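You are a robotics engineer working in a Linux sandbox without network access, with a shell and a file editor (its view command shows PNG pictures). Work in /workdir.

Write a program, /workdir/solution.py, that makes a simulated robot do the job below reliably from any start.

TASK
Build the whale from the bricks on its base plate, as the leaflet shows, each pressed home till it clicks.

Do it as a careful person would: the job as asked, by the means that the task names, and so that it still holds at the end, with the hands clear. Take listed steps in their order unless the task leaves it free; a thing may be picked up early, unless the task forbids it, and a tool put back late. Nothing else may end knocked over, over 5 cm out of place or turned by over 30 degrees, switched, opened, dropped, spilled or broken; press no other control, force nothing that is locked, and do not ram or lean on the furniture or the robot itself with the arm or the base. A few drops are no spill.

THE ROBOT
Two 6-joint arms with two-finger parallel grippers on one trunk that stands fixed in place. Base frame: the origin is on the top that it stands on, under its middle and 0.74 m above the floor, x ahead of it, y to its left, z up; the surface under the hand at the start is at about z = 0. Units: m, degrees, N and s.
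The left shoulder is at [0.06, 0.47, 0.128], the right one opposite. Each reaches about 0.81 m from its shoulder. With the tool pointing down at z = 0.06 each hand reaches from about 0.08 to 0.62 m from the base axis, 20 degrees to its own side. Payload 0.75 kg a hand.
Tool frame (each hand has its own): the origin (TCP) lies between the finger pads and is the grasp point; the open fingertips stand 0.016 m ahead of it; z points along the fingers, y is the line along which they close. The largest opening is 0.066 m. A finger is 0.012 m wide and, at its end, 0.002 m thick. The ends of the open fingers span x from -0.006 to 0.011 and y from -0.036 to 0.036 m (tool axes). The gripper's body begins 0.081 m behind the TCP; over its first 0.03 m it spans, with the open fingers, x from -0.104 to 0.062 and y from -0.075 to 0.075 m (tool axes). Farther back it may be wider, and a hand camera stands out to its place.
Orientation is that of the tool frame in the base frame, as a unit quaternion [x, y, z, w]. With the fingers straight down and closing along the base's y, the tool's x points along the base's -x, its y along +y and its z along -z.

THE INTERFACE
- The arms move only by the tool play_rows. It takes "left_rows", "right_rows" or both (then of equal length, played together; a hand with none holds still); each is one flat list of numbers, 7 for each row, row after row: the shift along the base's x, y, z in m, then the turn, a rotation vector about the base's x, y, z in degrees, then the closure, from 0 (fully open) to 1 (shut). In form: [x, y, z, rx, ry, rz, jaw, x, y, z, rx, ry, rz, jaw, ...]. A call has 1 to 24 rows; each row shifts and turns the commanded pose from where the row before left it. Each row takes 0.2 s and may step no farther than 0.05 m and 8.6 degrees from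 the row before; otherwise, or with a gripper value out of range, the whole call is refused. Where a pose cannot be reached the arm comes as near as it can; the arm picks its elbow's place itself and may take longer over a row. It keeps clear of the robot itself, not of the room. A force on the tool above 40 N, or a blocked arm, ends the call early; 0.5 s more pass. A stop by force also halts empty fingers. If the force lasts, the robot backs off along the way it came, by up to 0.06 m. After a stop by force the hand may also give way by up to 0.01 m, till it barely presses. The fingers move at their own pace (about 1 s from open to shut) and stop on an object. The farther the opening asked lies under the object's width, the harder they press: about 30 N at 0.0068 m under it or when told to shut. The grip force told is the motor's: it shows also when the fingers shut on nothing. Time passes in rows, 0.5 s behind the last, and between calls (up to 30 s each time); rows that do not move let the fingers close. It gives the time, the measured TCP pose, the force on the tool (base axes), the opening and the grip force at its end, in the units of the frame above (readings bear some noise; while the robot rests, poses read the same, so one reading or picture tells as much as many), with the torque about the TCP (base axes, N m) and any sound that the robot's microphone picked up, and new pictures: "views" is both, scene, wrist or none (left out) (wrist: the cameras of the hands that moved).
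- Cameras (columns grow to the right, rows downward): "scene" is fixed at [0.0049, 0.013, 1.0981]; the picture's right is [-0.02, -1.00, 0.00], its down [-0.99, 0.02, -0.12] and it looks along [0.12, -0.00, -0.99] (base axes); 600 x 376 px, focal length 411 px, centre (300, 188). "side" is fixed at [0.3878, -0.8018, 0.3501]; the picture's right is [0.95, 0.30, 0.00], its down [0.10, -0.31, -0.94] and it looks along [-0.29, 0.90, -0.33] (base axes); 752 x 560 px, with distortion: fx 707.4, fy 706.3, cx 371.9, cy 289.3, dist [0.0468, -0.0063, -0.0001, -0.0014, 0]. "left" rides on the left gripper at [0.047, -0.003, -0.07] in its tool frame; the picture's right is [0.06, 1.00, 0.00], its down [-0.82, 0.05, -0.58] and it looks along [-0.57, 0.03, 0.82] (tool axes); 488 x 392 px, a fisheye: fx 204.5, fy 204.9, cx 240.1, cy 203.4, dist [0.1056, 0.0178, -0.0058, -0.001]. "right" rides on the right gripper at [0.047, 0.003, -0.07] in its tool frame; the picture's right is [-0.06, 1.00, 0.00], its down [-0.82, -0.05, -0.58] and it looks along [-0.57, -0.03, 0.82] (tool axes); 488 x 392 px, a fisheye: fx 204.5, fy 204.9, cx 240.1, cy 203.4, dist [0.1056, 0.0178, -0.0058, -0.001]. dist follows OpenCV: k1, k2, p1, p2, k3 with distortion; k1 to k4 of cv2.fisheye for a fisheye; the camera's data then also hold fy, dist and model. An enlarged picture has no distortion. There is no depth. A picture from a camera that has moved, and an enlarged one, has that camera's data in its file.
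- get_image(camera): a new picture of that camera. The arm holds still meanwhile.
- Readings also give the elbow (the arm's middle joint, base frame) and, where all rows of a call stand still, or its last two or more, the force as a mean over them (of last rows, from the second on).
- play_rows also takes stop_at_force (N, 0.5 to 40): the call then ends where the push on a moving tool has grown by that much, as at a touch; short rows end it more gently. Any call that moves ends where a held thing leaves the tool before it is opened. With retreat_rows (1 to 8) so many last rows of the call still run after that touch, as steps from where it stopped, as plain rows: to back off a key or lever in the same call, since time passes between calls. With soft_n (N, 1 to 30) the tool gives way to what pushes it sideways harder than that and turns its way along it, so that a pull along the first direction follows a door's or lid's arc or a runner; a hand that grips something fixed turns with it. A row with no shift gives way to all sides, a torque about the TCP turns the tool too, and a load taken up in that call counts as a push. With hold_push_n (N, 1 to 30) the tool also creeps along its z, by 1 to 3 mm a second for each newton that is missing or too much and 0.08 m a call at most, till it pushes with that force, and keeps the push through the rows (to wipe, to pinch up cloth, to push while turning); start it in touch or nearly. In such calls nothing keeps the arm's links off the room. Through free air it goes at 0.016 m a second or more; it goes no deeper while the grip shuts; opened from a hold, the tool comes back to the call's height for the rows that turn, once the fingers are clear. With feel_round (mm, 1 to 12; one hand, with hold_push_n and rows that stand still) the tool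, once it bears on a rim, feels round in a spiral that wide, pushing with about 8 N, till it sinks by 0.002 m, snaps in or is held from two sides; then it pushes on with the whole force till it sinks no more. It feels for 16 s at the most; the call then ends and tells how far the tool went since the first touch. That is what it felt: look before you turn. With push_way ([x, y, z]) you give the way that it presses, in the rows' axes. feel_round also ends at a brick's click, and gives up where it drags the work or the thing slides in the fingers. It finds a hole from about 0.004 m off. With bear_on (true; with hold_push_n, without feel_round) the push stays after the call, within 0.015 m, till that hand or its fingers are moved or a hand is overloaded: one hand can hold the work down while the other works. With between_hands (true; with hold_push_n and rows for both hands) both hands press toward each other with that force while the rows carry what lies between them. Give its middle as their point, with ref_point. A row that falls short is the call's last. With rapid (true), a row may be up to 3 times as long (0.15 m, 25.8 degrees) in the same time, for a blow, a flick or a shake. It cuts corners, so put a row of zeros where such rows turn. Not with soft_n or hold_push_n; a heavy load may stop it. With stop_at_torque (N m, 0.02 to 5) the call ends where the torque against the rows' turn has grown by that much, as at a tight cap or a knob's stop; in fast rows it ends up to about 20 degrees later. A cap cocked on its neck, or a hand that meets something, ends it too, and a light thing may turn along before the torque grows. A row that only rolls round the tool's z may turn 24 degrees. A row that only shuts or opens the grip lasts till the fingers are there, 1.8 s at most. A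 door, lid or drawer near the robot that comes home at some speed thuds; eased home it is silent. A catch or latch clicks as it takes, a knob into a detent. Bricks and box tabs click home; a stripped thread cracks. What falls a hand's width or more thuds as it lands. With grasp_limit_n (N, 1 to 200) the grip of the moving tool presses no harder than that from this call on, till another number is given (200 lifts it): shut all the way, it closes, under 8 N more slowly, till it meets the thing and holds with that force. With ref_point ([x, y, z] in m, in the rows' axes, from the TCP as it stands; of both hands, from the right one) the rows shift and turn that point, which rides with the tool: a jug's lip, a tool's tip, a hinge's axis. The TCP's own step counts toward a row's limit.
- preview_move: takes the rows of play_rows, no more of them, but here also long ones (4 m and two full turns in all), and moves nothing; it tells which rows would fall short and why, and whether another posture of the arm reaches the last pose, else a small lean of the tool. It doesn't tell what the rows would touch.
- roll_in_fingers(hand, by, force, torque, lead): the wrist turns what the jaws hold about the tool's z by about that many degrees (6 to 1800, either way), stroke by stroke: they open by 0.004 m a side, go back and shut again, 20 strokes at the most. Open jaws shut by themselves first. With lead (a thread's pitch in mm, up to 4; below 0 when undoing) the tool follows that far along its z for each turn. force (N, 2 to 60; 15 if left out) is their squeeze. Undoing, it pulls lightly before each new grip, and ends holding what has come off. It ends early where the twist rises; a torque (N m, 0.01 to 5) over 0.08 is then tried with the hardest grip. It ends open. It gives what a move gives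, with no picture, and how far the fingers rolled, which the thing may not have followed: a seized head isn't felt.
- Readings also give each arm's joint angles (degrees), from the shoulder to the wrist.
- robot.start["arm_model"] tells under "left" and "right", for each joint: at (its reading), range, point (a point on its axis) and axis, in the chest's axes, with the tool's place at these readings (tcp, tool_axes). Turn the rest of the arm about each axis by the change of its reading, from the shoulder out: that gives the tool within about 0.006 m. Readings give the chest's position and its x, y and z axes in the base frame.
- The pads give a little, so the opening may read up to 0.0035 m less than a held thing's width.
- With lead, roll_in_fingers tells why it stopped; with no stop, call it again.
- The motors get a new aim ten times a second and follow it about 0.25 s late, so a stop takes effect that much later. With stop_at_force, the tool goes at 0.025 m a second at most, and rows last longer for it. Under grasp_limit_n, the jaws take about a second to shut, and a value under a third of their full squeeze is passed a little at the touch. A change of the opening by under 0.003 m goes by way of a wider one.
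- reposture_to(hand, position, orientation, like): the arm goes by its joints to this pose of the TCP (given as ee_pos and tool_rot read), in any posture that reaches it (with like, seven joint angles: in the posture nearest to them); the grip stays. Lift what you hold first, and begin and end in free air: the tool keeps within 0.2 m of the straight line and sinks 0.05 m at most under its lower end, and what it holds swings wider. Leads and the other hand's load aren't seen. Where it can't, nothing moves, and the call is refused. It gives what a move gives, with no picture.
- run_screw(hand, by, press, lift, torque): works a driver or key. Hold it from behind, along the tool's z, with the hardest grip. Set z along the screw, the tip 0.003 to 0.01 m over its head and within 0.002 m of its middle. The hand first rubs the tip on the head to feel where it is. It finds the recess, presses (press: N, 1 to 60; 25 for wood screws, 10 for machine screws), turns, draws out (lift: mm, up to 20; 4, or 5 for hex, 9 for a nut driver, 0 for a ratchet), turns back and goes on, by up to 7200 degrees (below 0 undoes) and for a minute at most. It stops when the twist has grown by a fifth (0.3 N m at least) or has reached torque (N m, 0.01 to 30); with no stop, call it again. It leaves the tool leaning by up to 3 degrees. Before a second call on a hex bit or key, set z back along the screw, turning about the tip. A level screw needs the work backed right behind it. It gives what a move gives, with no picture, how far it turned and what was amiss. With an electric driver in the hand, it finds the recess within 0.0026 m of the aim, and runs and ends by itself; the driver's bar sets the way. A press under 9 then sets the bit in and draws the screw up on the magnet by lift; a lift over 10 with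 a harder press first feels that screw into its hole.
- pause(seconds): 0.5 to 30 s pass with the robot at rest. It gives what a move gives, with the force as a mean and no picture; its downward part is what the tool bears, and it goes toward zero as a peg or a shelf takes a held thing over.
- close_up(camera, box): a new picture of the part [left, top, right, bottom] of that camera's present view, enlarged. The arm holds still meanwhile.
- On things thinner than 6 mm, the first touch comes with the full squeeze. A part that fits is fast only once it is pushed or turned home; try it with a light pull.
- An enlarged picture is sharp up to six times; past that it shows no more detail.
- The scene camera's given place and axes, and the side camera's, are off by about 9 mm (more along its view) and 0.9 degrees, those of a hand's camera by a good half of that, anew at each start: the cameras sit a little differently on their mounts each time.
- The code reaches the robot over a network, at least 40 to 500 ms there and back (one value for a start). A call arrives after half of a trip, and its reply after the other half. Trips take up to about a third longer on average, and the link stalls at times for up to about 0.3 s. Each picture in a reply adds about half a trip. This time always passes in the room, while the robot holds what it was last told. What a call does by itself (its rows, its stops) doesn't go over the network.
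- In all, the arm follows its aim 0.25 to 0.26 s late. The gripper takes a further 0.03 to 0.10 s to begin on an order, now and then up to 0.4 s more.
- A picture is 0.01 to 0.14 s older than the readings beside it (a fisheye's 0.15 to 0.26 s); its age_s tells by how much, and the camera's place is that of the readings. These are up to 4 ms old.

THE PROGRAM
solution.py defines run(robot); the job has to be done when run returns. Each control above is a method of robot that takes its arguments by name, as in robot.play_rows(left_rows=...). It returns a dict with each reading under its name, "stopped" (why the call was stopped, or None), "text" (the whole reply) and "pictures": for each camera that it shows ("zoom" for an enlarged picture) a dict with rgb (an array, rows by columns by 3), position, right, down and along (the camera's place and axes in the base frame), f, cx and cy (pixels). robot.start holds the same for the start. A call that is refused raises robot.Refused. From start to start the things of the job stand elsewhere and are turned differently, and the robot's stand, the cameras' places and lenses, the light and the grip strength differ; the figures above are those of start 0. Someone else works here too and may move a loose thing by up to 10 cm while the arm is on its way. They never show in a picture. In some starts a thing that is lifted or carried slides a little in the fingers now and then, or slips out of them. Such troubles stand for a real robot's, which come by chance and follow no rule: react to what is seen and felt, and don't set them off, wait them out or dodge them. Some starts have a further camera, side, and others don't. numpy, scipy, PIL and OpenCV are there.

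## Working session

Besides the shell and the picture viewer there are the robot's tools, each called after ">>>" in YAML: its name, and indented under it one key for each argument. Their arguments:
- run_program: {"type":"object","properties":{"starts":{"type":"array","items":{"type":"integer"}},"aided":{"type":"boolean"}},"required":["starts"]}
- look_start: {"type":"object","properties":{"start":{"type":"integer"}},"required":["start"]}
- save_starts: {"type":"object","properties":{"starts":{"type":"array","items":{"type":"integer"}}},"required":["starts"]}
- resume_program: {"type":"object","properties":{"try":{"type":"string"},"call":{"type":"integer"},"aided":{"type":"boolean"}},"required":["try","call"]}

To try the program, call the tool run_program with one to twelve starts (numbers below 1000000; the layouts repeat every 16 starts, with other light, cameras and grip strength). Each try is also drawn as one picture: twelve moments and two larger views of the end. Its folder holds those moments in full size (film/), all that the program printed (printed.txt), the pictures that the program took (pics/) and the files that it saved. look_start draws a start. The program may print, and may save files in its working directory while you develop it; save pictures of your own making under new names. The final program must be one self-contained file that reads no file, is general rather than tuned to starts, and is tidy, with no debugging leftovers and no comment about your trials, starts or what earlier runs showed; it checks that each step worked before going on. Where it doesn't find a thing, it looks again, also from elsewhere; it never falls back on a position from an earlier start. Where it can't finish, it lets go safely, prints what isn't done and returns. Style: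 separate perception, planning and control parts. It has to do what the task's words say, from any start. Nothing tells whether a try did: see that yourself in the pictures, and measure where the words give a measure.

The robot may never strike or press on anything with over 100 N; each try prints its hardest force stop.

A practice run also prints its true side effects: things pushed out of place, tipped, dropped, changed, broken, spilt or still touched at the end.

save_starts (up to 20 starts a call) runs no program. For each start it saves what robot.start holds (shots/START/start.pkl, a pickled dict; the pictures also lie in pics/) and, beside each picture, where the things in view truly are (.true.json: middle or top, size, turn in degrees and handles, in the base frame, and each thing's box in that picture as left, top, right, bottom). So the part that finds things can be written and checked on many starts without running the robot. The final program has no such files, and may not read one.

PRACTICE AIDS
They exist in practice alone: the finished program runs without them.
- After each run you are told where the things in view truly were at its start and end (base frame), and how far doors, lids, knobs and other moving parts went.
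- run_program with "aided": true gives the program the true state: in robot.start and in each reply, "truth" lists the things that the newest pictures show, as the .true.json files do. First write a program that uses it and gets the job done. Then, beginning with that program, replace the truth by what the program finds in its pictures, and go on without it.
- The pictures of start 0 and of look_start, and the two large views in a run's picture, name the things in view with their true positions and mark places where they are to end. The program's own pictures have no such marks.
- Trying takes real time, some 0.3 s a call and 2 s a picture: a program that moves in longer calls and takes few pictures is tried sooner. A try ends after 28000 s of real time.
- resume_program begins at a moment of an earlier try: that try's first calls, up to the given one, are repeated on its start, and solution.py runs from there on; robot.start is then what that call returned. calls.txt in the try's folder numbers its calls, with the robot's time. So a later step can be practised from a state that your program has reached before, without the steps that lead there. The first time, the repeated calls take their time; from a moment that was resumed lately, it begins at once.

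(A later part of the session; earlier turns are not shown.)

```bash
cd /workdir && cat src/d_scan.py
```

```text
# =============================================================================
# Perception: finding the board, the base plate and the loose parts in a picture
# =============================================================================

WORK_AREA = np.array([[-0.1, -0.56], [0.56, 0.66]])
GROUND_LEVEL = 15 * MM
LEAST_PATCH = 300 * MM ** 2
FAIR_FIT = 0.42

# Colours as log(red/green), log(blue/green) and log brightness, each relative to the wood and the board.
# Every colour runs from how it looks in shade to how it looks in glare.
COLOURS = {
    "white": [(-0.15, 0.25, 0.15), (-0.13, 0.25, 0.7)],
    "grey": [(-0.2, 0.3, -0.5), (-0.2, 0.3, -0.1), (-0.17, 0.3, 0.1)],
    "red": [(1.3, 0.25, -0.9), (0.65, 0.25, -0.3), (0.1, 0.22, 0.4)],
    "blue": [(-1.3, 1.2, -1.3), (-0.7, 1.0, -0.6), (-0.4, 0.8, -0.25), (-0.25, 0.48, 0.1)],
    "light blue": [(-0.8, 0.65, -0.3), (-0.5, 0.5, 0.1), (-0.32, 0.4, 0.45)],
}
COLOUR_SPREAD, SHADOW_SPREAD = np.array([0.1, 0.1, 0.25]), 0.65


def colour_distance(tints, colour):
    stops = np.array(COLOURS[colour])
    track = np.concatenate([np.linspace(p, q, 6) for p, q in zip(stops, stops[1:])])
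    off = np.asarray(tints)[..., None, :] - track
    off[..., 2] *= np.where(off[..., 2] < 0, COLOUR_SPREAD[2] / SHADOW_SPREAD, 1)
    return np.linalg.norm(off / COLOUR_SPREAD, axis=-1).min(-1)


class Ground:
    """A picture laid out on the table's plane, with its cells sorted into bare, green and other."""

    CELL = 1.25 * MM

    def __init__(self, picture, hidden=None, area=WORK_AREA):
        self.picture, self.eye = picture, picture.frame[:3, 3]
        x, y = (np.arange(low, high, self.CELL) for low, high in np.transpose(area))
        self.points = np.dstack([*np.meshgrid(x, y), np.full((len(y), len(x)), GROUND_LEVEL)])
        seen = apply(inverse(picture.frame), self.points)
        pixels = picture.project(seen)
        self.visible = picture.contains(pixels) & (seen[..., 2] > 0)
        if hidden is not None:
            coarse = self.visible[::3, ::3].copy()
            coarse[coarse] = ~hidden(seen[::3, ::3][coarse])
            self.visible &= np.repeat(np.repeat(coarse, 3, 0), 3, 1)[:len(y), :len(x)]
        tone = np.log(cv2.GaussianBlur(sample(picture.rgb, pixels).astype(np.float32), (0, 0), 1.0) + 6)
        tints = np.dstack([tone[..., 0] - tone[..., 1], tone[..., 2] - tone[..., 1], tone.mean(2)])
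        tan = self.visible & (np.abs(tints[..., 0] - 0.22) < 0.25) & (np.abs(tints[..., 1] + 0.42) < 0.28)
        self.tints = tints - (np.median(tints[tan], 0) if tan.any() else (0.13, -0.3, 4.7))
        red, blue, light = np.moveaxis(self.tints, 2, 0)
        self.green = self.visible & (red < -0.17) & (blue < -0.1)
        cool = blue - 0.5 * red
        shadows = self.visible & ~self.green & (light < -0.25) & (cool < 0.3)
        if shadows.sum() > 300:
            cool = cool + np.clip(np.median(cool[shadows] / -light[shadows]), 0, 0.3) * np.clip(light, -0.8, 0)
        self.close = close = self.eye[2] < 0.6
        neutral = cool > (0.18 if close else 0.15)
        self.other = self.visible & ((neutral & (light > (-1.7 if close else -0.7)))
                                     | (blue - red > 0.95) | ((red > 0.2) & (blue > 0.08)))
        self.glare = (light > 0.15) & (cool > -0.5)
        self.bare = self.visible & ~self.other & ~neutral & (light > (-1.7 if close else -1.2))

    def around(self, patch, margin=40):
        """The piece of the ground round a patch, and the patch in it."""
        x, y, width, height = cv2.boundingRect(patch.astype(np.uint8))
        window = np.s_[max(y - margin, 0):y + height + margin, max(x - margin, 0):x + width + margin]
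        piece = copy.copy(self)
        for name in ("points", "visible", "tints", "green", "other", "glare", "bare"):
            setattr(piece, name, getattr(self, name)[window])
        return piece, patch[window]

    def cells(self, points):
        """Where points (base frame) appear on the plane, as columns and rows."""
        rays = points - self.eye
        flat = self.eye[:2] + rays[..., :2] * (GROUND_LEVEL - self.eye[2]) / rays[..., 2:]
        return (flat - self.points[0, 0, :2]) / self.CELL

    def at(self, mask, points):
        """The mask's value where each point appears; False outside the piece of ground."""
        columns, rows = np.round(self.cells(points)).astype(int).T
        inside = (columns >= 0) & (columns < mask.shape[1]) & (rows >= 0) & (rows < mask.shape[0])
        return inside & mask[rows * inside, columns * inside]

    def shows_bare(self, point):
        """Whether the picture shows that nothing lies at that point."""
        column, row = np.round(self.cells(point)).astype(int)
        window = self.bare[max(row - 6, 0):max(row + 7, 0), max(column - 6, 0):max(column + 7, 0)]
        return window.sum() > 0.9 * 13 ** 2

    def shows_all(self, patch):
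        return self.visible[grown(patch, 3)].mean() > 0.97

    def silhouette(self, body, place):
        corners = apply(place, body.corners())
        hull = cv2.convexHull(np.round(self.cells(np.r_[corners, corners + (0, 0, STUD_H / 2)])).astype(np.int32))
        return cv2.fillConvexPoly(np.zeros(self.visible.shape, np.uint8), hull, 1) > 0

    def patches(self, mask):
        """The connected pieces of a mask, without specks and threads."""
        mask = (mask & self.visible).astype(np.uint8)
        mask = cv2.morphologyEx(mask, cv2.MORPH_CLOSE, np.ones((3, 3), np.uint8))
        mask = cv2.morphologyEx(mask, cv2.MORPH_OPEN, np.ones((7, 7), np.uint8))
        count, labels, stats, _ = cv2.connectedComponentsWithStats(mask)
        return [labels == k for k in range(1, count) if stats[k, cv2.CC_STAT_AREA] * self.CELL ** 2 > LEAST_PATCH]

    def middle(self, patch, height):
        """The point at that height which is seen in the middle of the patch."""
        ray = self.points[patch].mean(0) - self.eye
        return self.eye + ray * (height - self.eye[2]) / ray[2]


def fit_standing(picture, body, place, level, reach, yaws, hidden=None, cell=0.8 * MM):
    """Best fit of a body that stands upright near `place` (base frame). The fit's pose is in the camera's frame."""
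    start = inverse(picture.frame) @ place
    firm, loose = (information_of((10 * MM, 10 * MM, height), (tilt, tilt, 10 * DEG), start[:3, :3])
                   for height, tilt in ((0.5 * MM, 0.1 * DEG), (3 * MM, 1.0 * DEG)))
    rough = max((fit_edges(picture, body, found, firm, hidden, widths=(1.0, 0.5))
                 for _, found in search_edges(picture, body, start, level, reach, yaws, hidden=hidden, cell=cell)),
                key=lambda fit: fit.score)
    return fit_edges(picture, body, rough.pose, loose, hidden, widths=(0.5, 0.3, 0.15))


def fit_near(picture, kind, guesses, hidden, steady=False):
    """Fit a part that should be at the first of the poses (camera frame); if it isn't, search round each in turn.

    Of a part that is not likely to have moved (`steady`), a fit has to match the better the farther off it lies.
    """
    def merit(fit):
        off = difference(fit.pose, guesses[0])
        surprise = np.linalg.norm(off[:3]) / (80 * MM) + np.linalg.norm(off[3:]) / (170 * DEG)
        return fit.score - steady * min(surprise, 0.15)

    spread, tight = information_of(8 * MM, 5 * DEG), information_of(0.5 * MM, 0.8 * DEG)
    fits = [fit_edges(picture, kind.body, guesses[0], spread, hidden)]
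    if steady:
        fits.append(fit_edges(picture, kind.body, guesses[0], tight, hidden, widths=(0.6, 0.3, 0.15)))
    for guess in guesses:
        if max(fit.score for fit in fits) < (0.6 if guess is guesses[0] else 0.52):
            found = search_edges(picture, kind.body, guess, kind.shape.height, 12 * MM, np.arange(-9, 10, 3) * DEG,
                                 (-4 * MM, 0, 4 * MM), hidden)
            fits += [fit_edges(picture, kind.body, place, spread, hidden) for _, place in found]
    return max(fits, key=merit)


def overhead_picture(robot, zoom=4):
    """The scene camera's picture, with the work area put together from enlarged tiles."""
    data = dict(robot.get_image(camera="scene")["pictures"]["scene"])
    whole = Picture(data)
    mosaic = cv2.resize(whole.rgb, None, fx=zoom, fy=zoom, interpolation=cv2.INTER_CUBIC)
    area = np.array([(x, y, 0) for x in np.arange(-0.06, 0.53, 0.02) for y in np.arange(-0.52, 0.6, 0.02)])
    pixels = whole.project(apply(inverse(whole.frame), area))
    size = whole.size // zoom
    for corner in np.unique(pixels[whole.contains(pixels)] // size, axis=0).astype(int) * size:
        box = np.r_[corner, np.minimum(corner + size, whole.size)]
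        tile = robot.close_up(camera="scene", box=box.tolist())["pictures"]["zoom"]["rgb"]
        piece = mosaic[box[1] * zoom:box[3] * zoom, box[0] * zoom:box[2] * zoom]
        tile = cv2.resize(tile, piece.shape[1::-1])
        piece[:] = np.clip(tile * (piece.mean((0, 1)) / np.maximum(tile.mean((0, 1)), 1)), 0, 255)
    data.update({key: data[key] * zoom for key in ("f", "fy", "cx", "cy") if key in data}, rgb=mosaic)
    return Picture(data)


def find_board(picture):
    """The board's pose, with its y pointing away from the robot, and the score of the match."""
    place = flat_pose(*WORK_AREA.mean(0), 0, -np.pi / 2)
    for cell, reach, turn, step in ((4 * MM, 0.2, 30, 1.0), (1.2 * MM, 0.012, 1.2, 0.2)):
        score, found = search_edges(picture, Board(), inverse(picture.frame) @ place, Board.RIM_TOP, reach,
                                    np.arange(-turn, turn + step / 2, step) * DEG, cell=cell, keep=1)[0]
        place = picture.frame @ found
    return place, score


def floor_at(board, point):
    inside = (np.abs(apply(inverse(board), point)[:2]) < Board.HALF).all()
    return Board.FLOOR if inside else 0.0


def behind(board, point):
    """Whether the point lies beyond the board, where the leaflet stands."""
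    along, across, _ = apply(inverse(board), point)
    return across > Board.HALF[1] + 10 * MM and abs(along) < 0.28


def fit_rim(picture, board, hidden):
    """The board's pose, shifted onto the pieces of its rim that a hand camera shows."""
    place = inverse(picture.frame) @ board
    points, tangents, _ = visible_edges(picture, Board(), place, hidden, 2 * MM)
    near = np.linalg.norm(apply(place, points), axis=1) < 0.22
    offsets, shift = np.arange(-16, 16.1, 0.5) * MM, np.zeros(3)
    for axis in (0, 1):
        across = near & (np.abs(tangents[:, axis]) < 0.5)
        if across.sum() < 60:
            continue
        seen = apply(place, points[across] + offsets[:, None, None] * np.eye(3)[axis])
        pixels = picture.project(seen)
        normals = unit(picture.project(seen + 1e-4 * place[:3, 1 - axis]) - pixels) @ [[0, 1], [-1, 0]]
        gx, gy = (sample(g.mean(2), pixels) for g in picture.gradients(2.0))
        nx, ny = normals[..., 0], normals[..., 1]
        strength = np.abs(gx * nx + gy * ny) - np.abs(gx * ny - gy * nx)
        scores = (np.sqrt(np.clip(strength, 0, 0.1) / 0.1) * picture.contains(pixels)).mean(1)
        if scores.max() > 0.45:
            shift[axis] = offsets[scores.argmax()]
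    return board @ pose(shift)


def green_match(ground, body, place):
    """How well the green in the picture agrees with what would show of the base plate at that place (0 to 1)."""
    base, *parts = (ground.silhouette(single(shape), place @ seat) for shape, seat in body.members)
    expected = base & ~np.any(parts, 0) & ground.visible & (ground.green | ~ground.glare)
    return (expected & ground.green).sum() / max((expected | ground.green).sum(), 1)


def fit_to_green(ground, body, place, hidden):
    """Fit the grid of green studs near `place`, then choose the stud at which outline and colour agree best."""
    picture, back = ground.picture, inverse(ground.picture.frame)
    ground = ground.around(np.linalg.norm((ground.points - place[:3, 3])[..., :2], axis=2) < 0.17, 0)[0]
    green = grown(ground.green, 4)

    def not_green(points):
        return ~ground.at(green, apply(picture.frame, points))

    def match(at):
        return green_match(ground, body, picture.frame @ at)

    def apart(one, other):
        return np.linalg.norm(difference(one, other)[:3]) > PITCH / 2

    start = back @ place
    spread = information_of(5 * MM, np.array([1, 1, 2] if ground.close else [0.3, 0.3, 2]) * DEG, start[:3, :3])
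    grids = search_edges(picture, BASE_PLATE.body, start, PLATE_H + STUD_H / 2, 9 * MM, np.arange(-6, 7, 1.5) * DEG,
                         (-3 * MM, 0, 3 * MM), not_green, MM, keep=3)
    steps = [pose((i * PITCH, j * PITCH, 0)) for i in range(-4, 5) for j in range(-3, 4)]
    best = max(steps, key=lambda step: match(grids[0][1] @ step))
    short_steps = [step for step in steps if np.abs(step[:3, 3]).max() < 1.5 * PITCH]
    starts = [start] + [max((grid @ best @ step for step in short_steps), key=match) for _, grid in grids]
    fits = [fit_edges(picture, body, at, spread, hidden, widths=(1.5, 0.7, 0.3), spacing=1.8) for at in starts]
    grid = max(fits, key=lambda fit: fit.score).pose
    if ground.close and max(fit.score for fit in fits) < 0.55:
        tilted = [grid @ pose(rotation=rot(4 * DEG * axis)) for axis in circle(6)[0]]
        fits += [fit_edges(picture, body, at, spread, hidden, widths=(1.5, 0.7, 0.3), spacing=1.8) for at in tilted]
        grid = max(fits, key=lambda fit: fit.score).pose
    starts = sorted((grid @ step for step in steps), key=match)[-2:]
    fits += [fit_edges(picture, body, at, spread, hidden, widths=(0.7, 0.3), spacing=1.8) for at in starts]
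    merits = np.array([fit.score + 0.1 * fit.kind_scores[0] + 2 * match(fit.pose) - 0.03 * apart(fit.pose, start)
                       for fit in fits])
    best = fits[merits.argmax()]
    best.rivalled = any(apart(fit.pose, best.pose) and merit > merits.max() - 0.08 for fit, merit in zip(fits, merits))
    best.score -= max(0.7 - match(best.pose), 0)
    return best


def find_assembly(ground, body, last, hidden=None):
    """Look for the base plate where it was last, and then wherever the picture is green."""
    best = Fit(np.eye(4)) if last is None else fit_to_green(ground, body, last, hidden)
    heading = 0.0 if last is None else yaw_of(last)
    green = cv2.morphologyEx(ground.green.astype(np.uint8), cv2.MORPH_CLOSE, np.ones((41, 41), np.uint8))
    for patch in sorted(ground.patches(green > 0), key=np.sum)[:-3:-1]:
        if best.score < FAIR_FIT and patch.sum() * ground.CELL ** 2 > np.prod(BASE_PLATE.shape.half):
            middle, sides, angle = cv2.minAreaRect(ground.points[patch][:, :2].astype(np.float32))
            yaw = (angle + 90 * (sides[0] < sides[1])) * DEG
            for turn in (0, np.pi / 2):
                place = flat_pose(*middle, Board.FLOOR, heading + wrap(yaw + turn - heading, np.pi))
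                best = max(best, fit_to_green(ground, body, place, hidden), key=lambda fit: fit.score)
    return best


def grown(mask, cells):
    return cv2.dilate(mask.astype(np.uint8), np.ones((2 * cells + 1,) * 2, np.uint8)) > 0


class Sighting:
    """A loose part as it was seen: for each kind that it may be, a score and a pose."""

    SURE, CLEAR = 1.1, 1.45

    def __init__(self, middle, tint, guesses):
        self.tint, self.guesses = tint, guesses
        self.kind = max(guesses, key=lambda kind: guesses[kind][0], default=None)
        self.score, self.pose = guesses[self.kind] if guesses else (0.0, pose(middle))
        self.known = self.score > self.SURE
        self.whole, self.inspected = True, False

    def distance(self, point):
        return np.linalg.norm(self.pose[:2, 3] - point[:2])

    def doubt(self, kind):
        """How unlikely it is that this is a part of the given kind."""
        if self.inspected:
            return 0.0 if self.known and self.kind is kind else np.inf
        if self.known and self.whole:
            return self.score - self.guesses.get(kind, (0.0,))[0]
        return 0.15 + 0.1 * colour_distance(self.tint, kind.colour)


def try_kind(ground, patch, kind, place, reach, board, hidden):
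    """Fit one kind of part to a patch. The score sums how well edges, silhouette, studs, colour and height agree."""
    shape = kind.shape
    yaws = np.arange(0, shape.symmetry - 1e-3, min(12 * DEG, 3.5 * MM / shape.half[0]))
    cell = (0.9 if ground.close else 1.2) * MM
    fit = fit_standing(ground.picture, kind.body, place, shape.height, reach, yaws, hidden, cell)
    place = ground.picture.frame @ fit.pose
    outline = ground.silhouette(kind.body, place) & ground.visible
    both = outline & patch
    if not both.any():
        return 0.0, place
    overlap = 0.7 * both.sum() / patch.sum() + 0.3 - 1.5 * (outline & ~grown(patch, 1)).sum() / outline.sum()
    studs = 0.08 * len(shape.studs) * (fit.kind_scores[1] - 0.35)
    tints = ground.tints[both]
    richness = tints[:, 1] - tints[:, 0] if "blue" in kind.colour else np.ones(len(tints))
    off_colour = colour_distance(np.median(tints[richness >= np.percentile(richness, 60)], 0), kind.colour)
    washed_out = max((1.1 if kind.colour == "blue" else 0.0) - np.percentile(richness, 95), 0)
    off_height = (place[2, 3] - floor_at(board, place[:3, 3])) / (2 * MM + 0.02 * np.linalg.norm(fit.pose[:3, 3]))
    doubts = 0.03 * min(off_colour, 4) ** 2 + washed_out + 0.08 * min(abs(off_height), 3) ** 2
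    return fit.score + overlap + studs - doubts, place


def identify(ground, patch, board, hidden):
    """Try the kinds that are as large as the patch; if none fits well, smaller ones, for parts may touch."""
    floor = floor_at(board, ground.middle(patch, GROUND_LEVEL))
    coloured = {colour: (colour_distance(ground.tints[patch][::7], colour) < 3).mean() for colour in COLOURS}
    rounds = ((0.62, 1.45, 8 * MM), (1.45, 6, 35 * MM)) if ground.shows_all(patch) else ((0.4, 6, 35 * MM),)
    guesses = {}
    for least, most, reach in rounds:
        for kind in LOOSE_KINDS:
            place = pose(np.r_[ground.middle(patch, floor + 0.6 * kind.shape.height)[:2], floor])
            share = patch.sum() / max(ground.silhouette(kind.body, place).sum(), 1)
            if least <= share < most and share * coloured[kind.colour] > 0.4 * min(least, 1):
                guesses[kind] = try_kind(ground, patch, kind, place, reach, board, hidden)
        if any(score > Sighting.CLEAR for score, _ in guesses.values()):
            break
    sighting = Sighting(ground.middle(patch, GROUND_LEVEL), np.median(ground.tints[patch], 0), guesses)
    if sighting.known:
        patch = patch & grown(ground.silhouette(sighting.kind.body, sighting.pose), 13)
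    sighting.whole = ground.shows_all(patch)
    return sighting


def find_parts(ground, board, hidden=None, wanted=lambda point, whole: True):
    """Sightings of the loose parts in the picture; a patch that fits no kind counts only if it lies by itself."""
    sightings = []
    patches = [ground.around(patch) for patch in ground.patches(ground.other)]
    while patches:
        piece, patch = patches.pop()
        middle = piece.middle(patch, GROUND_LEVEL)
        border = grown(patch, 6) & ~grown(patch, 2) & piece.visible
        apart = piece.bare[border].sum() / max(border.sum(), 1)
        area = patch.sum() * piece.CELL ** 2
        if area > 0.009 or behind(board, middle) or apart < 0.55 or not wanted(middle, piece.shows_all(patch)):
            continue
        sighting = identify(piece, patch, board, hidden)
        if sighting.known:
            taken = grown(piece.silhouette(sighting.kind.body, sighting.pose), 4)
            patches += [(piece, rest) for rest in piece.patches(patch & ~taken)]
        if sighting.known or (apart > 0.9 and area < 0.005 and sighting.whole):
            sightings.append(sighting)
    return sightings


def attitudes(shape, tilt):
    """The distinct ways in which a part can be tipped by that angle, as poses about its middle."""
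    axes = circle(4)[0] @ rot((0, 0, np.pi / 4)) if tilt else np.eye(3)[:1]
    count = int(round(shape.symmetry / (np.pi / 2)))
    return [pose(rotation=rot(tilt * axis)) @ pose((0, 0, -shape.height / 2)) for axis in axes[:count]]


def find_stray(ground, kind, middles, covers, whale):
    """The fit of a part that has fallen and lies anyhow, with its middle near one of the given points.

    `whale` is the body and pose of what is built: the part can't lie inside it, nor where it is to be seen.
    """
    picture, shape = ground.picture, kind.shape
    covered, hidden = cover(*covers), cover(*covers, (*whale, 1.0 * MM))
    core = 0.5 * (shape.corners + shape.corners.mean(0)) * (1, 1, 0) + (0, 0, shape.height / 2)

    def doubts(fit):
        """What speaks against a fit: bare ground or a wrong colour in it, the whale showing through, a steep tilt."""
        patch = ground.silhouette(kind.body, picture.frame @ fit.pose) & ground.visible
        whole = len(visible_edges(picture, kind.body, fit.pose, None, 1.2 * MM)[0])
        framed = picture.contains(picture.project(apply(fit.pose, shape.corners))).mean() > 0.7
        inside = whale[0].contains(apply(inverse(whale[1]) @ fit.pose, core)).any()
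        if fit.count < max(0.55 * whole, 60) or not patch.any() or not framed or inside:
            return 1.0
        under = cover((kind.body, fit.pose, -1.5 * MM))
        shown = fit_edges(picture, *whale, information_of(0.2 * MM, 0.1 * DEG),
                          lambda points: covered(points) | ~under(points), widths=(0.3,))
        off_colour = colour_distance(np.median(ground.tints[patch], 0), kind.colour)
        tipped = np.clip(0.85 - (picture.frame @ fit.pose)[2, 2], 0, None)
        DOUBTS.append((round(fit.score, 2), round(shown.score, 2), shown.count, round(off_colour, 1)))  #DBG
        return (0.5 * max(0.7 - ground.other[patch].mean(), 0) + 0.1 * max(off_colour - 3, 0)
                + max(shown.score - 0.35, 0) * min(shown.count / 60, 1.5) + 0.2 * tipped)

    step, spread, best = min(12 * DEG, 4 * MM / shape.half[0]), information_of(8 * MM, 10 * DEG), Fit(np.eye(4))
    for tilts in ((0,), (20,), (40, 90), (65,)):
        starts = []
        for tilt, middle in itertools.product(np.array(tilts) * DEG, middles):
            yaws = np.arange(0, (2 * np.pi if tilt else shape.symmetry) - 1e-3, step)
            for attitude in attitudes(shape, tilt):
                body = Body([(shape, attitude)])
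                found = search_edges(picture, body, inverse(picture.frame) @ pose(middle),
                                     0.7 * body.corners()[:, 2].max(), 15 * MM, yaws, cell=1.1 * MM, keep=2)
                starts += [(score, place @ attitude) for score, place in found]
        for _, start in sorted(starts, key=lambda item: -item[0])[:30]:
            fit = fit_edges(picture, kind.body, start, spread, hidden, widths=(1.5, 1.0, 0.6, 0.3))
            if fit.score > best.score:
                fit.score -= doubts(fit)
                best = max(best, fit, key=lambda item: item.score)
        STRAYS.append((tilts, round(float(best.score), 2), best.count))  #DBG
        if best.score > 0.53:
            break
    return best
DOUBTS = []  #DBG
STRAYS = []  #DBG
```

```bash
cd /workdir && cat src/e_table.py
```

```text
# =============================================================================
# Perception: the map of the table
# =============================================================================

class Table:
    """What is known of the table: the board, the base plate with the steps done on it, and the loose parts."""

    SAME_PLACE = 22 * MM

    def __init__(self):
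        self.board = self.base = self.overview = None
        self.built, self.loose = [], []
        self.scene_shift = np.eye(4)

    @property
    def assembly(self):
        return Body([(BASE_PLATE.shape, np.eye(4))] + [(step.kind.shape, step.seat) for step in self.built])

    def standing(self, place):
        """The pose of a thing that stands flat on whatever is under that place."""
        return upright(place, floor_at(self.board, place[:3, 3]))

    def parts_near(self, point, distance):
        return [part for part in self.loose if part.distance(point) < distance]

    def candidates(self, kind):
        """The loose parts that may be of that kind, the likeliest first."""
        return sorted((part for part in self.loose if part.doubt(kind) < 0.7), key=lambda part: part.doubt(kind))

    def see_from_above(self, picture):
        """Take stock from the overhead picture."""
        picture.frame = self.scene_shift @ picture.frame
        board, score = find_board(picture)
        if score < FAIR_FIT:
            return
        self.board = upright(board, 0.0)
        fit = find_assembly(Ground(picture), self.assembly, self.base)
        covers = [(MAST, inverse(picture.frame), 6 * MM)]
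        if fit.score > FAIR_FIT:
            if self.base is None or not alike(picture.frame @ fit.pose, self.base, 10 * MM):
                self.base = self.standing(picture.frame @ fit.pose)
            covers.append((self.assembly, fit.pose, 3 * MM))
        hidden = cover(*covers)
        self.overview = Ground(picture, hidden)
        self._update(self.overview, find_parts(self.overview, self.board, hidden))
        shot("scene", picture, (self.assembly, fit), *[(p.kind.body, Fit(inverse(picture.frame) @ p.pose, p.score)) for p in self.loose if p.kind], board=self.board, built=len(self.built))  #DBG
        log("scene board %.2f %s base %.2f %s" % (score, show(self.board), fit.score, show(self.base)), self.loose)  #DBG

    def see_base(self, picture, covers, least=FAIR_FIT):
        """The fit of the base plate in a hand camera's picture, or None."""
        hidden = cover(*covers)
        fit = find_assembly(Ground(picture, hidden), self.assembly, self.base, hidden)
        shot("base", picture, (self.assembly, fit), covers=[(_desc(b), p, m) for b, p, m in covers], base=self.base, board=self.board)  #DBG
        return fit if fit.score > least else None

    def track_base(self, picture, base, covers):
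        """The base plate's pose, from a picture that shows it close to `base`; or None."""
        whale, hidden = self.assembly, cover(*covers)
        fit = fit_edges(picture, whale, inverse(picture.frame) @ base, information_of(8 * MM, 3 * DEG), hidden)
        if fit.score < 0.5:
            level = whale.corners()[:, 2].mean()
            fit = max(fit, fit_standing(picture, whale, base, level, 7 * MM, np.arange(-2, 3, 2) * DEG, hidden),
                      key=lambda item: item.score)
        shot("seat", picture, (whale, fit))  #DBG
        log("  base %.2f" % fit.score, "moved", show(difference(picture.frame @ fit.pose, base)))  #DBG
        if fit.score < FAIR_FIT:
            return None
        self.base = self.standing(picture.frame @ fit.pose)
        return picture.frame @ fit.pose

    def shows_base_down(self, picture, base, covers):
        """Whether the picture shows the base plate still standing at `base`, neither lifted nor tipped."""
        fit = fit_edges(picture, self.assembly, inverse(picture.frame) @ base, information_of(8 * MM, 3 * DEG),
                        cover(*covers))
        moved = difference(picture.frame @ fit.pose, base)
        log("base down %.2f" % fit.score, show(moved))  #DBG
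        return fit.score >= FAIR_FIT and moved[2] <= 4 * MM and np.linalg.norm(moved[3:5]) <= 2.5 * DEG

    def see_part(self, picture, covers, kind, place, flat):
        """The fit of a loose part that should lie at `place`, flat or otherwise."""
        hidden = cover(*covers, (self.assembly, inverse(picture.frame) @ self.base, -1 * MM))
        if not flat:
            return fit_near(picture, kind, [inverse(picture.frame) @ place], hidden)
        yaws = np.arange(-6, 7, 3) * DEG
        return fit_standing(picture, kind.body, place, kind.shape.height, 7 * MM, yaws, hidden, 0.6 * MM)

    def see_seated(self, picture, covers, step, base, height):
        """The fit of the step's part, which should lie about that high over its seat on the base plate at `base`."""
        base = inverse(picture.frame) @ base
        hidden = cover(*covers, (self.assembly, base, -0.3 * MM))
        return fit_near(picture, step.kind, [base @ step.seat @ pose((0, 0, height))], hidden, steady=True)

    def see_from_hand(self, picture, covers, middle, radius):
        """Take stock of what a hand camera shows round `middle`. Returns the sightings, nearest first."""
        hidden = cover(*covers, (self.assembly, inverse(picture.frame) @ self.base, 4 * MM))
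        ground = Ground(picture, hidden, [middle[:2] - radius - 0.06, middle[:2] + radius + 0.06])
        log("rim", show(difference(fit_rim(picture, self.board, hidden), self.board)))  #DBG
        self.board = fit_rim(picture, self.board, hidden)

        def wanted(point, whole):
            away = np.linalg.norm((point - middle)[:2])
            return away < (radius if whole or not self.parts_near(point, 45 * MM) else 45 * MM)

        sightings = find_parts(ground, self.board, hidden, wanted)
        sightings.sort(key=lambda part: part.distance(middle))
        self._update(ground, sightings)
        shot("scan", picture, *[(p.kind.body, Fit(inverse(picture.frame) @ p.pose, p.score)) for p in sightings if p.kind], covers=[(_desc(b), p, m) for b, p, m in covers], base=self.base, board=self.board, built=len(self.built), middle=middle, radius=radius)  #DBG
        log("scan", sightings)  #DBG
        return sightings

    def see_stray(self, picture, covers, kind, middle):
        """The pose of a part that lies awry near `middle`, on the table or on the whale; or None."""
        back, whale = inverse(picture.frame), self.assembly
        covers = covers + [(part.kind.body, back @ part.pose, 3 * MM) for part in self.parts_near(middle, 0.2)
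                           if part.score > Sighting.CLEAR]
        fit = fit_edges(picture, whale, back @ self.base, information_of(8 * MM, 3 * DEG), cover(*covers))
        base = fit.pose if fit.score > FAIR_FIT - 0.12 else back @ self.base
        built = [(Body(whale.members[1:]), base, 3 * MM)] if self.built else []
        area = [middle[:2] - 0.16, middle[:2] + 0.16]
        ground = Ground(picture, cover(*covers, *built), area)
        middles = [ground.middle(patch, floor_at(self.board, middle) + height)
                   for patch in ground.patches(ground.other) if patch.sum() * ground.CELL ** 2 < 0.009
                   and (colour_distance(ground.tints[patch][::7], kind.colour) < 3).mean() > 0.3
                   for height in np.array([8, 20]) * MM]
        middles = [point for point in middles if not behind(self.board, point)]
        if np.linalg.norm((middle - self.base[:3, 3])[:2]) < 0.1:
            studs = whale.studs()
            for x in np.arange(-60, 61, 20) * MM:
                tops = np.unique(studs[np.abs(studs[:, 0] - x) < PITCH, 2].round(4))[-2:]
                middles += [apply(picture.frame @ base, (x, 0, top + STUD_H + kind.shape.height / 2)) for top in tops]
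        fit = find_stray(Ground(picture, cover(*covers), area), kind, middles, covers, (whale, base))
        shot("stray", picture, (kind.body, fit), covers=[(_desc(b), p, m) for b, p, m in covers], base=self.base, board=self.board, built=len(self.built), middle=middle, kind=kind.name)  #DBG
        log("stray %.2f" % fit.score, show(picture.frame @ fit.pose), len(middles), STRAYS); del STRAYS[:], DOUBTS[:]  #DBG
        place = picture.frame @ fit.pose
        return place if fit.score > FAIR_FIT and not behind(self.board, place[:3, 3]) else None

    def correct_overview(self, error):
        """The overhead camera sits a little off its given place: shift all that it has shown and will show."""
        shift = pose(np.r_[error[:2], 0])
        self.board, self.scene_shift = shift @ self.board, shift @ self.scene_shift
        for part in self.loose:
            part.pose = shift @ part.pose

    def _update(self, ground, sightings):
        """Strike out parts that are seen to be gone; a sighting replaces what was known of its place, if better."""
        self.loose = [part for part in self.loose if not ground.shows_bare(part.pose[:3, 3] + (0, 0, PLATE_H))]
        for sighting in sightings:
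            same = self.parts_near(sighting.pose[:3, 3], self.SAME_PLACE if sighting.whole else 45 * MM)
            sure = [part.kind for part in same if part.inspected and part.score > Sighting.CLEAR]
            sighting.inspected = sighting.kind in sure
            if (sighting.whole or not same) and (ground.close or not sure):
                self.forget(*same)
                self.loose.append(sighting)

    def forget(self, *parts):
        self.loose = [part for part in self.loose if part not in parts]

    def note(self, kind, place):
        """A part of that kind has been put down there; with no kind, something unknown has been felt there."""
        self.loose.insert(0, Sighting(place[:3, 3], np.zeros(3), {} if kind is None else {kind: (2.0, place)}))
```

```bash
cd /workdir && cat src/j_build.py
```

```text
# =============================================================================
# Control: the job
# =============================================================================

class Builder(Handler):
    """Builds the whale step by step, and gets over setbacks. Past `PATIENCE` seconds it tries nothing twice."""

    ATTEMPTS = 8
    PATIENCE = 2000
    RELAY_COST = 1.3

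    def build(self):
        """Do the leaflet's steps in their order, each only once the one before it is done."""
        if not self.persist(self.get_bearings):
            return
        self.persist(self.sweep, 0.85, lambda: sum(part.known for part in self.table.loose) >= len(LEAFLET))
        for step in LEAFLET:
            log("==== STEP", len(self.table.built), step.kind.name)  #DBG
            self.drop_caution()
            self.lost_at, self.left_at, self.ear.clicked = None, None, False
            if not self.persist(self.add, step):
                return
            self.table.built.append(step)
            save()  #DBG

    def withdraw(self):
        """Lay down whatever is still held, and take the hand away."""
        if len(self.table.built) < len(LEAFLET):
            self.persist(self.recover)
        if self.at_work is not None:
            self.persist(self.park, self.at_work)

    def add(self, step):
        """Fetch the step's part, seat it and check it; after a setback, go on from where the part is."""
        if self.lost_at is not None and self.retrieve(step):
            return
        self.bring_base_into_reach()
        self.seat(self.fetch(step), step)

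    # --- fetching a part -----------------------------------------------------

    def fetch(self, step):
        """Returns the arm that now holds the step's part; the other arm brings the part nearer if need be."""
        for relays in range(4):
            arm, part, grasp, direct = self.find(step, self.RELAY_COST * 4 ** relays)
            self.take(arm, step.kind, upright(part.pose), grasp)
            self.lift(arm)
            if direct:
                return arm
            self.put_down(arm, step, self.planner.best_seater(step)[1])
        raise Setback("the %s can't be brought to its seat" % step.kind.name)

    def find(self, step, relay_cost):
        """Bring a hand over a part of the step's kind and make sure of it. Returns how to take it."""
        table, arm, seen, searches = self.table, None, [], 0
        for attempt in range(12):
            if not table.candidates(step.kind):
                arm, seen, searches = None, [], searches + 1
                if searches > 3:
                    break
                self.search(step.kind)
            planner, candidates = self.planner, table.candidates(step.kind)
            for part in candidates:
                if part in seen and part.inspected and part.distance(arm.tips[:3, 3]) < 0.06:
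                    plan = planner.fetching(step, part, [arm.reach], relay_cost, self.wanted_room)
                    if plan is not None:
                        log("plan", arm.side, "open", plan[1].opening, "centred", plan[1].plain, "direct", plan[2])  #DBG
                        return arm, part, plan[1], plan[2]
            part, plan = candidates[0], None
            if part.known and part.kind.shape.columns == step.kind.shape.columns:
                plan = planner.fetching(step, part, list(self.arms), relay_cost, self.wanted_room)
            if part in seen and part.known and part.kind is step.kind and (plan is None or attempt == 8):
                arm = self.drag_free(part)
            elif plan is None:
                arm = self.go_over(*planner.viewpoint(part.pose[:3, 3], list(self.arms)))
            else:
                arm = self.go_over(plan[0], table.standing(part.pose) @ plan[1].tips)
            table.forget(part)
            seen = [] if arm is None else self.scan(arm)
        raise Setback("no %s can be taken" % step.kind.name)

    def search(self, kind):
        """Look for a missing part from above, then with the hands."""
        self.survey()
        self.sweep(1.0, lambda: self.table.candidates(kind))
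        if not self.table.candidates(kind):
            self.lost_at = self.table.base[:3, 3]
            raise Setback("no %s is to be found" % kind.name)

    # --- after a setback -----------------------------------------------------

    @staticmethod
    def succeeds(action, *arguments):
        """Do something, and tell whether it went well. A refused call counts as a setback like any other."""
        try:
            action(*arguments)
        except Exception as setback:
            print("Setback:", setback)
            log("SETBACK", setback); STATE["setbacks"] += 1  #DBG
            if not isinstance(setback, Setback): import traceback; print(traceback.format_exc()[-900:])  #DBG
            return False
        return True

    def persist(self, action, *arguments):
        """Do something, and after a setback get free and try again. Tells whether it was done."""
        for attempt in range(self.ATTEMPTS):
            if (attempt == 0 or self.succeeds(self.recover)) and self.succeeds(action, *arguments):
                return True
            if max(arm.clock for arm in self.arms.values()) > self.PATIENCE:
                break
            if STATE["setbacks"] >= STATE["most"]: break  #DBG
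        return False

    def recover(self):
        """Get the hand free and empty, and see what lies under it."""
        arm, table = self.at_work, self.table
        if arm is None:
            return
        load, arm.load = arm.load, None
        caught = self.on_studs or arm.stopped
        arm.relax()
        arm.grip((1 - arm.closure) * OPEN_WIDTH)
        if load is not None and arm.grips_a_part and not caught:
            arm.load = load
            arm.rise(25 * MM)
            self.put_down(arm, LEAFLET[len(table.built)], arm.reach)
            return
        if arm.closure == 1 and arm.opening > 4 * MM:
            self.let_go(arm, max(arm.opening + 4 * MM, 38 * MM))
        arm.rise(max(LOOSE_TOP + Planner.HOVER - arm.tips[2, 3], 15 * MM))
        arm.grip(OPEN_WIDTH)
        if load is not None:
            self.lost_at = arm.tips[:3, 3]
        known = [part for part in table.loose if part.kind is load and part.score > Sighting.CLEAR]
        self.scan(arm)
        if sum(part.kind is load and part.score > Sighting.CLEAR for part in table.loose) > len(known):
            self.lost_at = None

    def find_fallen(self, step):
        """The pose of the step's part if it lies tipped over on the table or anyhow on the whale; else None."""
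        table, kind = self.table, step.kind
        spots = [part.pose[:3, 3] for part in table.loose
                 if part.score < Sighting.CLEAR and colour_distance(part.tint, kind.colour) < 4]
        spots += [table.base[:3, 3], self.lost_at]
        spots.sort(key=lambda spot: np.linalg.norm((spot - self.lost_at)[:2]))
        while spots:
            for arm, picture in self.views_of(spots[0], step):
                place = table.see_stray(picture, arm.covers(2 * MM), kind, spots[0])
                if place is not None:
                    return place
            spots = [spot for spot in spots if np.linalg.norm((spot - spots[0])[:2]) > 0.06]
        return None

    def retrieve(self, step):
        """Deal with a part that has gone astray: get it onto its seat (True), or else lay it down flat."""
        table, shape = self.table, step.kind.shape
        tried, self.left_at = self.left_at, None
        place = self.find_fallen(step) if tried is None else tried
        if place is None:
            self.lost_at = None
            return self.ear.clicked
        table.forget(*table.parts_near(place[:3, 3], table.SAME_PLACE))
        aside, height = lie_of(shape, inverse(table.base @ step.seat) @ place)
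        over = apply(place, shape.corners)[:, 2].max() + 25 * MM
        way = self.planner.rescuing(shape, place)
        lies_right = aside < (2.5 * MM if way is None else 1.0 * MM) or (aside < 2.5 * MM and height < self.ENTERED)
        if tried is None and lies_right and height < self.RESTING + 3 * MM:
            self.press_home(self.go_over_seat(step, over), step, table.base)
            return True
        if way is None:
            raise Setback("the fallen %s can't be taken" % step.kind.name)
        reach, grasp = way
        arm = self.go_over(reach, place @ grasp.tips, over)
        self.take(arm, step.kind, place, grasp, flat=False)
        on_base = (np.abs(apply(inverse(table.base), place[:3, 3])[:2]) < BASE_PLATE.shape.half).all()
        if on_base and not self.comes_free(arm):
            if aside > 4 * MM:
                raise Setback("what was taken for the %s is fixed to the whale" % step.kind.name)
            self.press_home(arm, step, self.press_on(arm, step, table.base, height))
            return True
        self.lift(arm)
        if arm.held[2, 2] < -0.99 and self.planner.seating(reach, step, inverse(arm.held))[0] < Planner.MOST_STRAIN:
            self.seat(arm, step)
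            return True
        self.put_down(arm, step, self.planner.best_seater(step)[1])
        return False


def run(robot):
    builder = Builder(robot)
    builder.build()
    builder.withdraw()
    left = [step.kind.name for step in LEAFLET[len(builder.table.built):]]
    print("Not placed: " + ", ".join(left) if left else "The whale is built.")
    save(); print("clock", STATE["clock"])  #DBG
```

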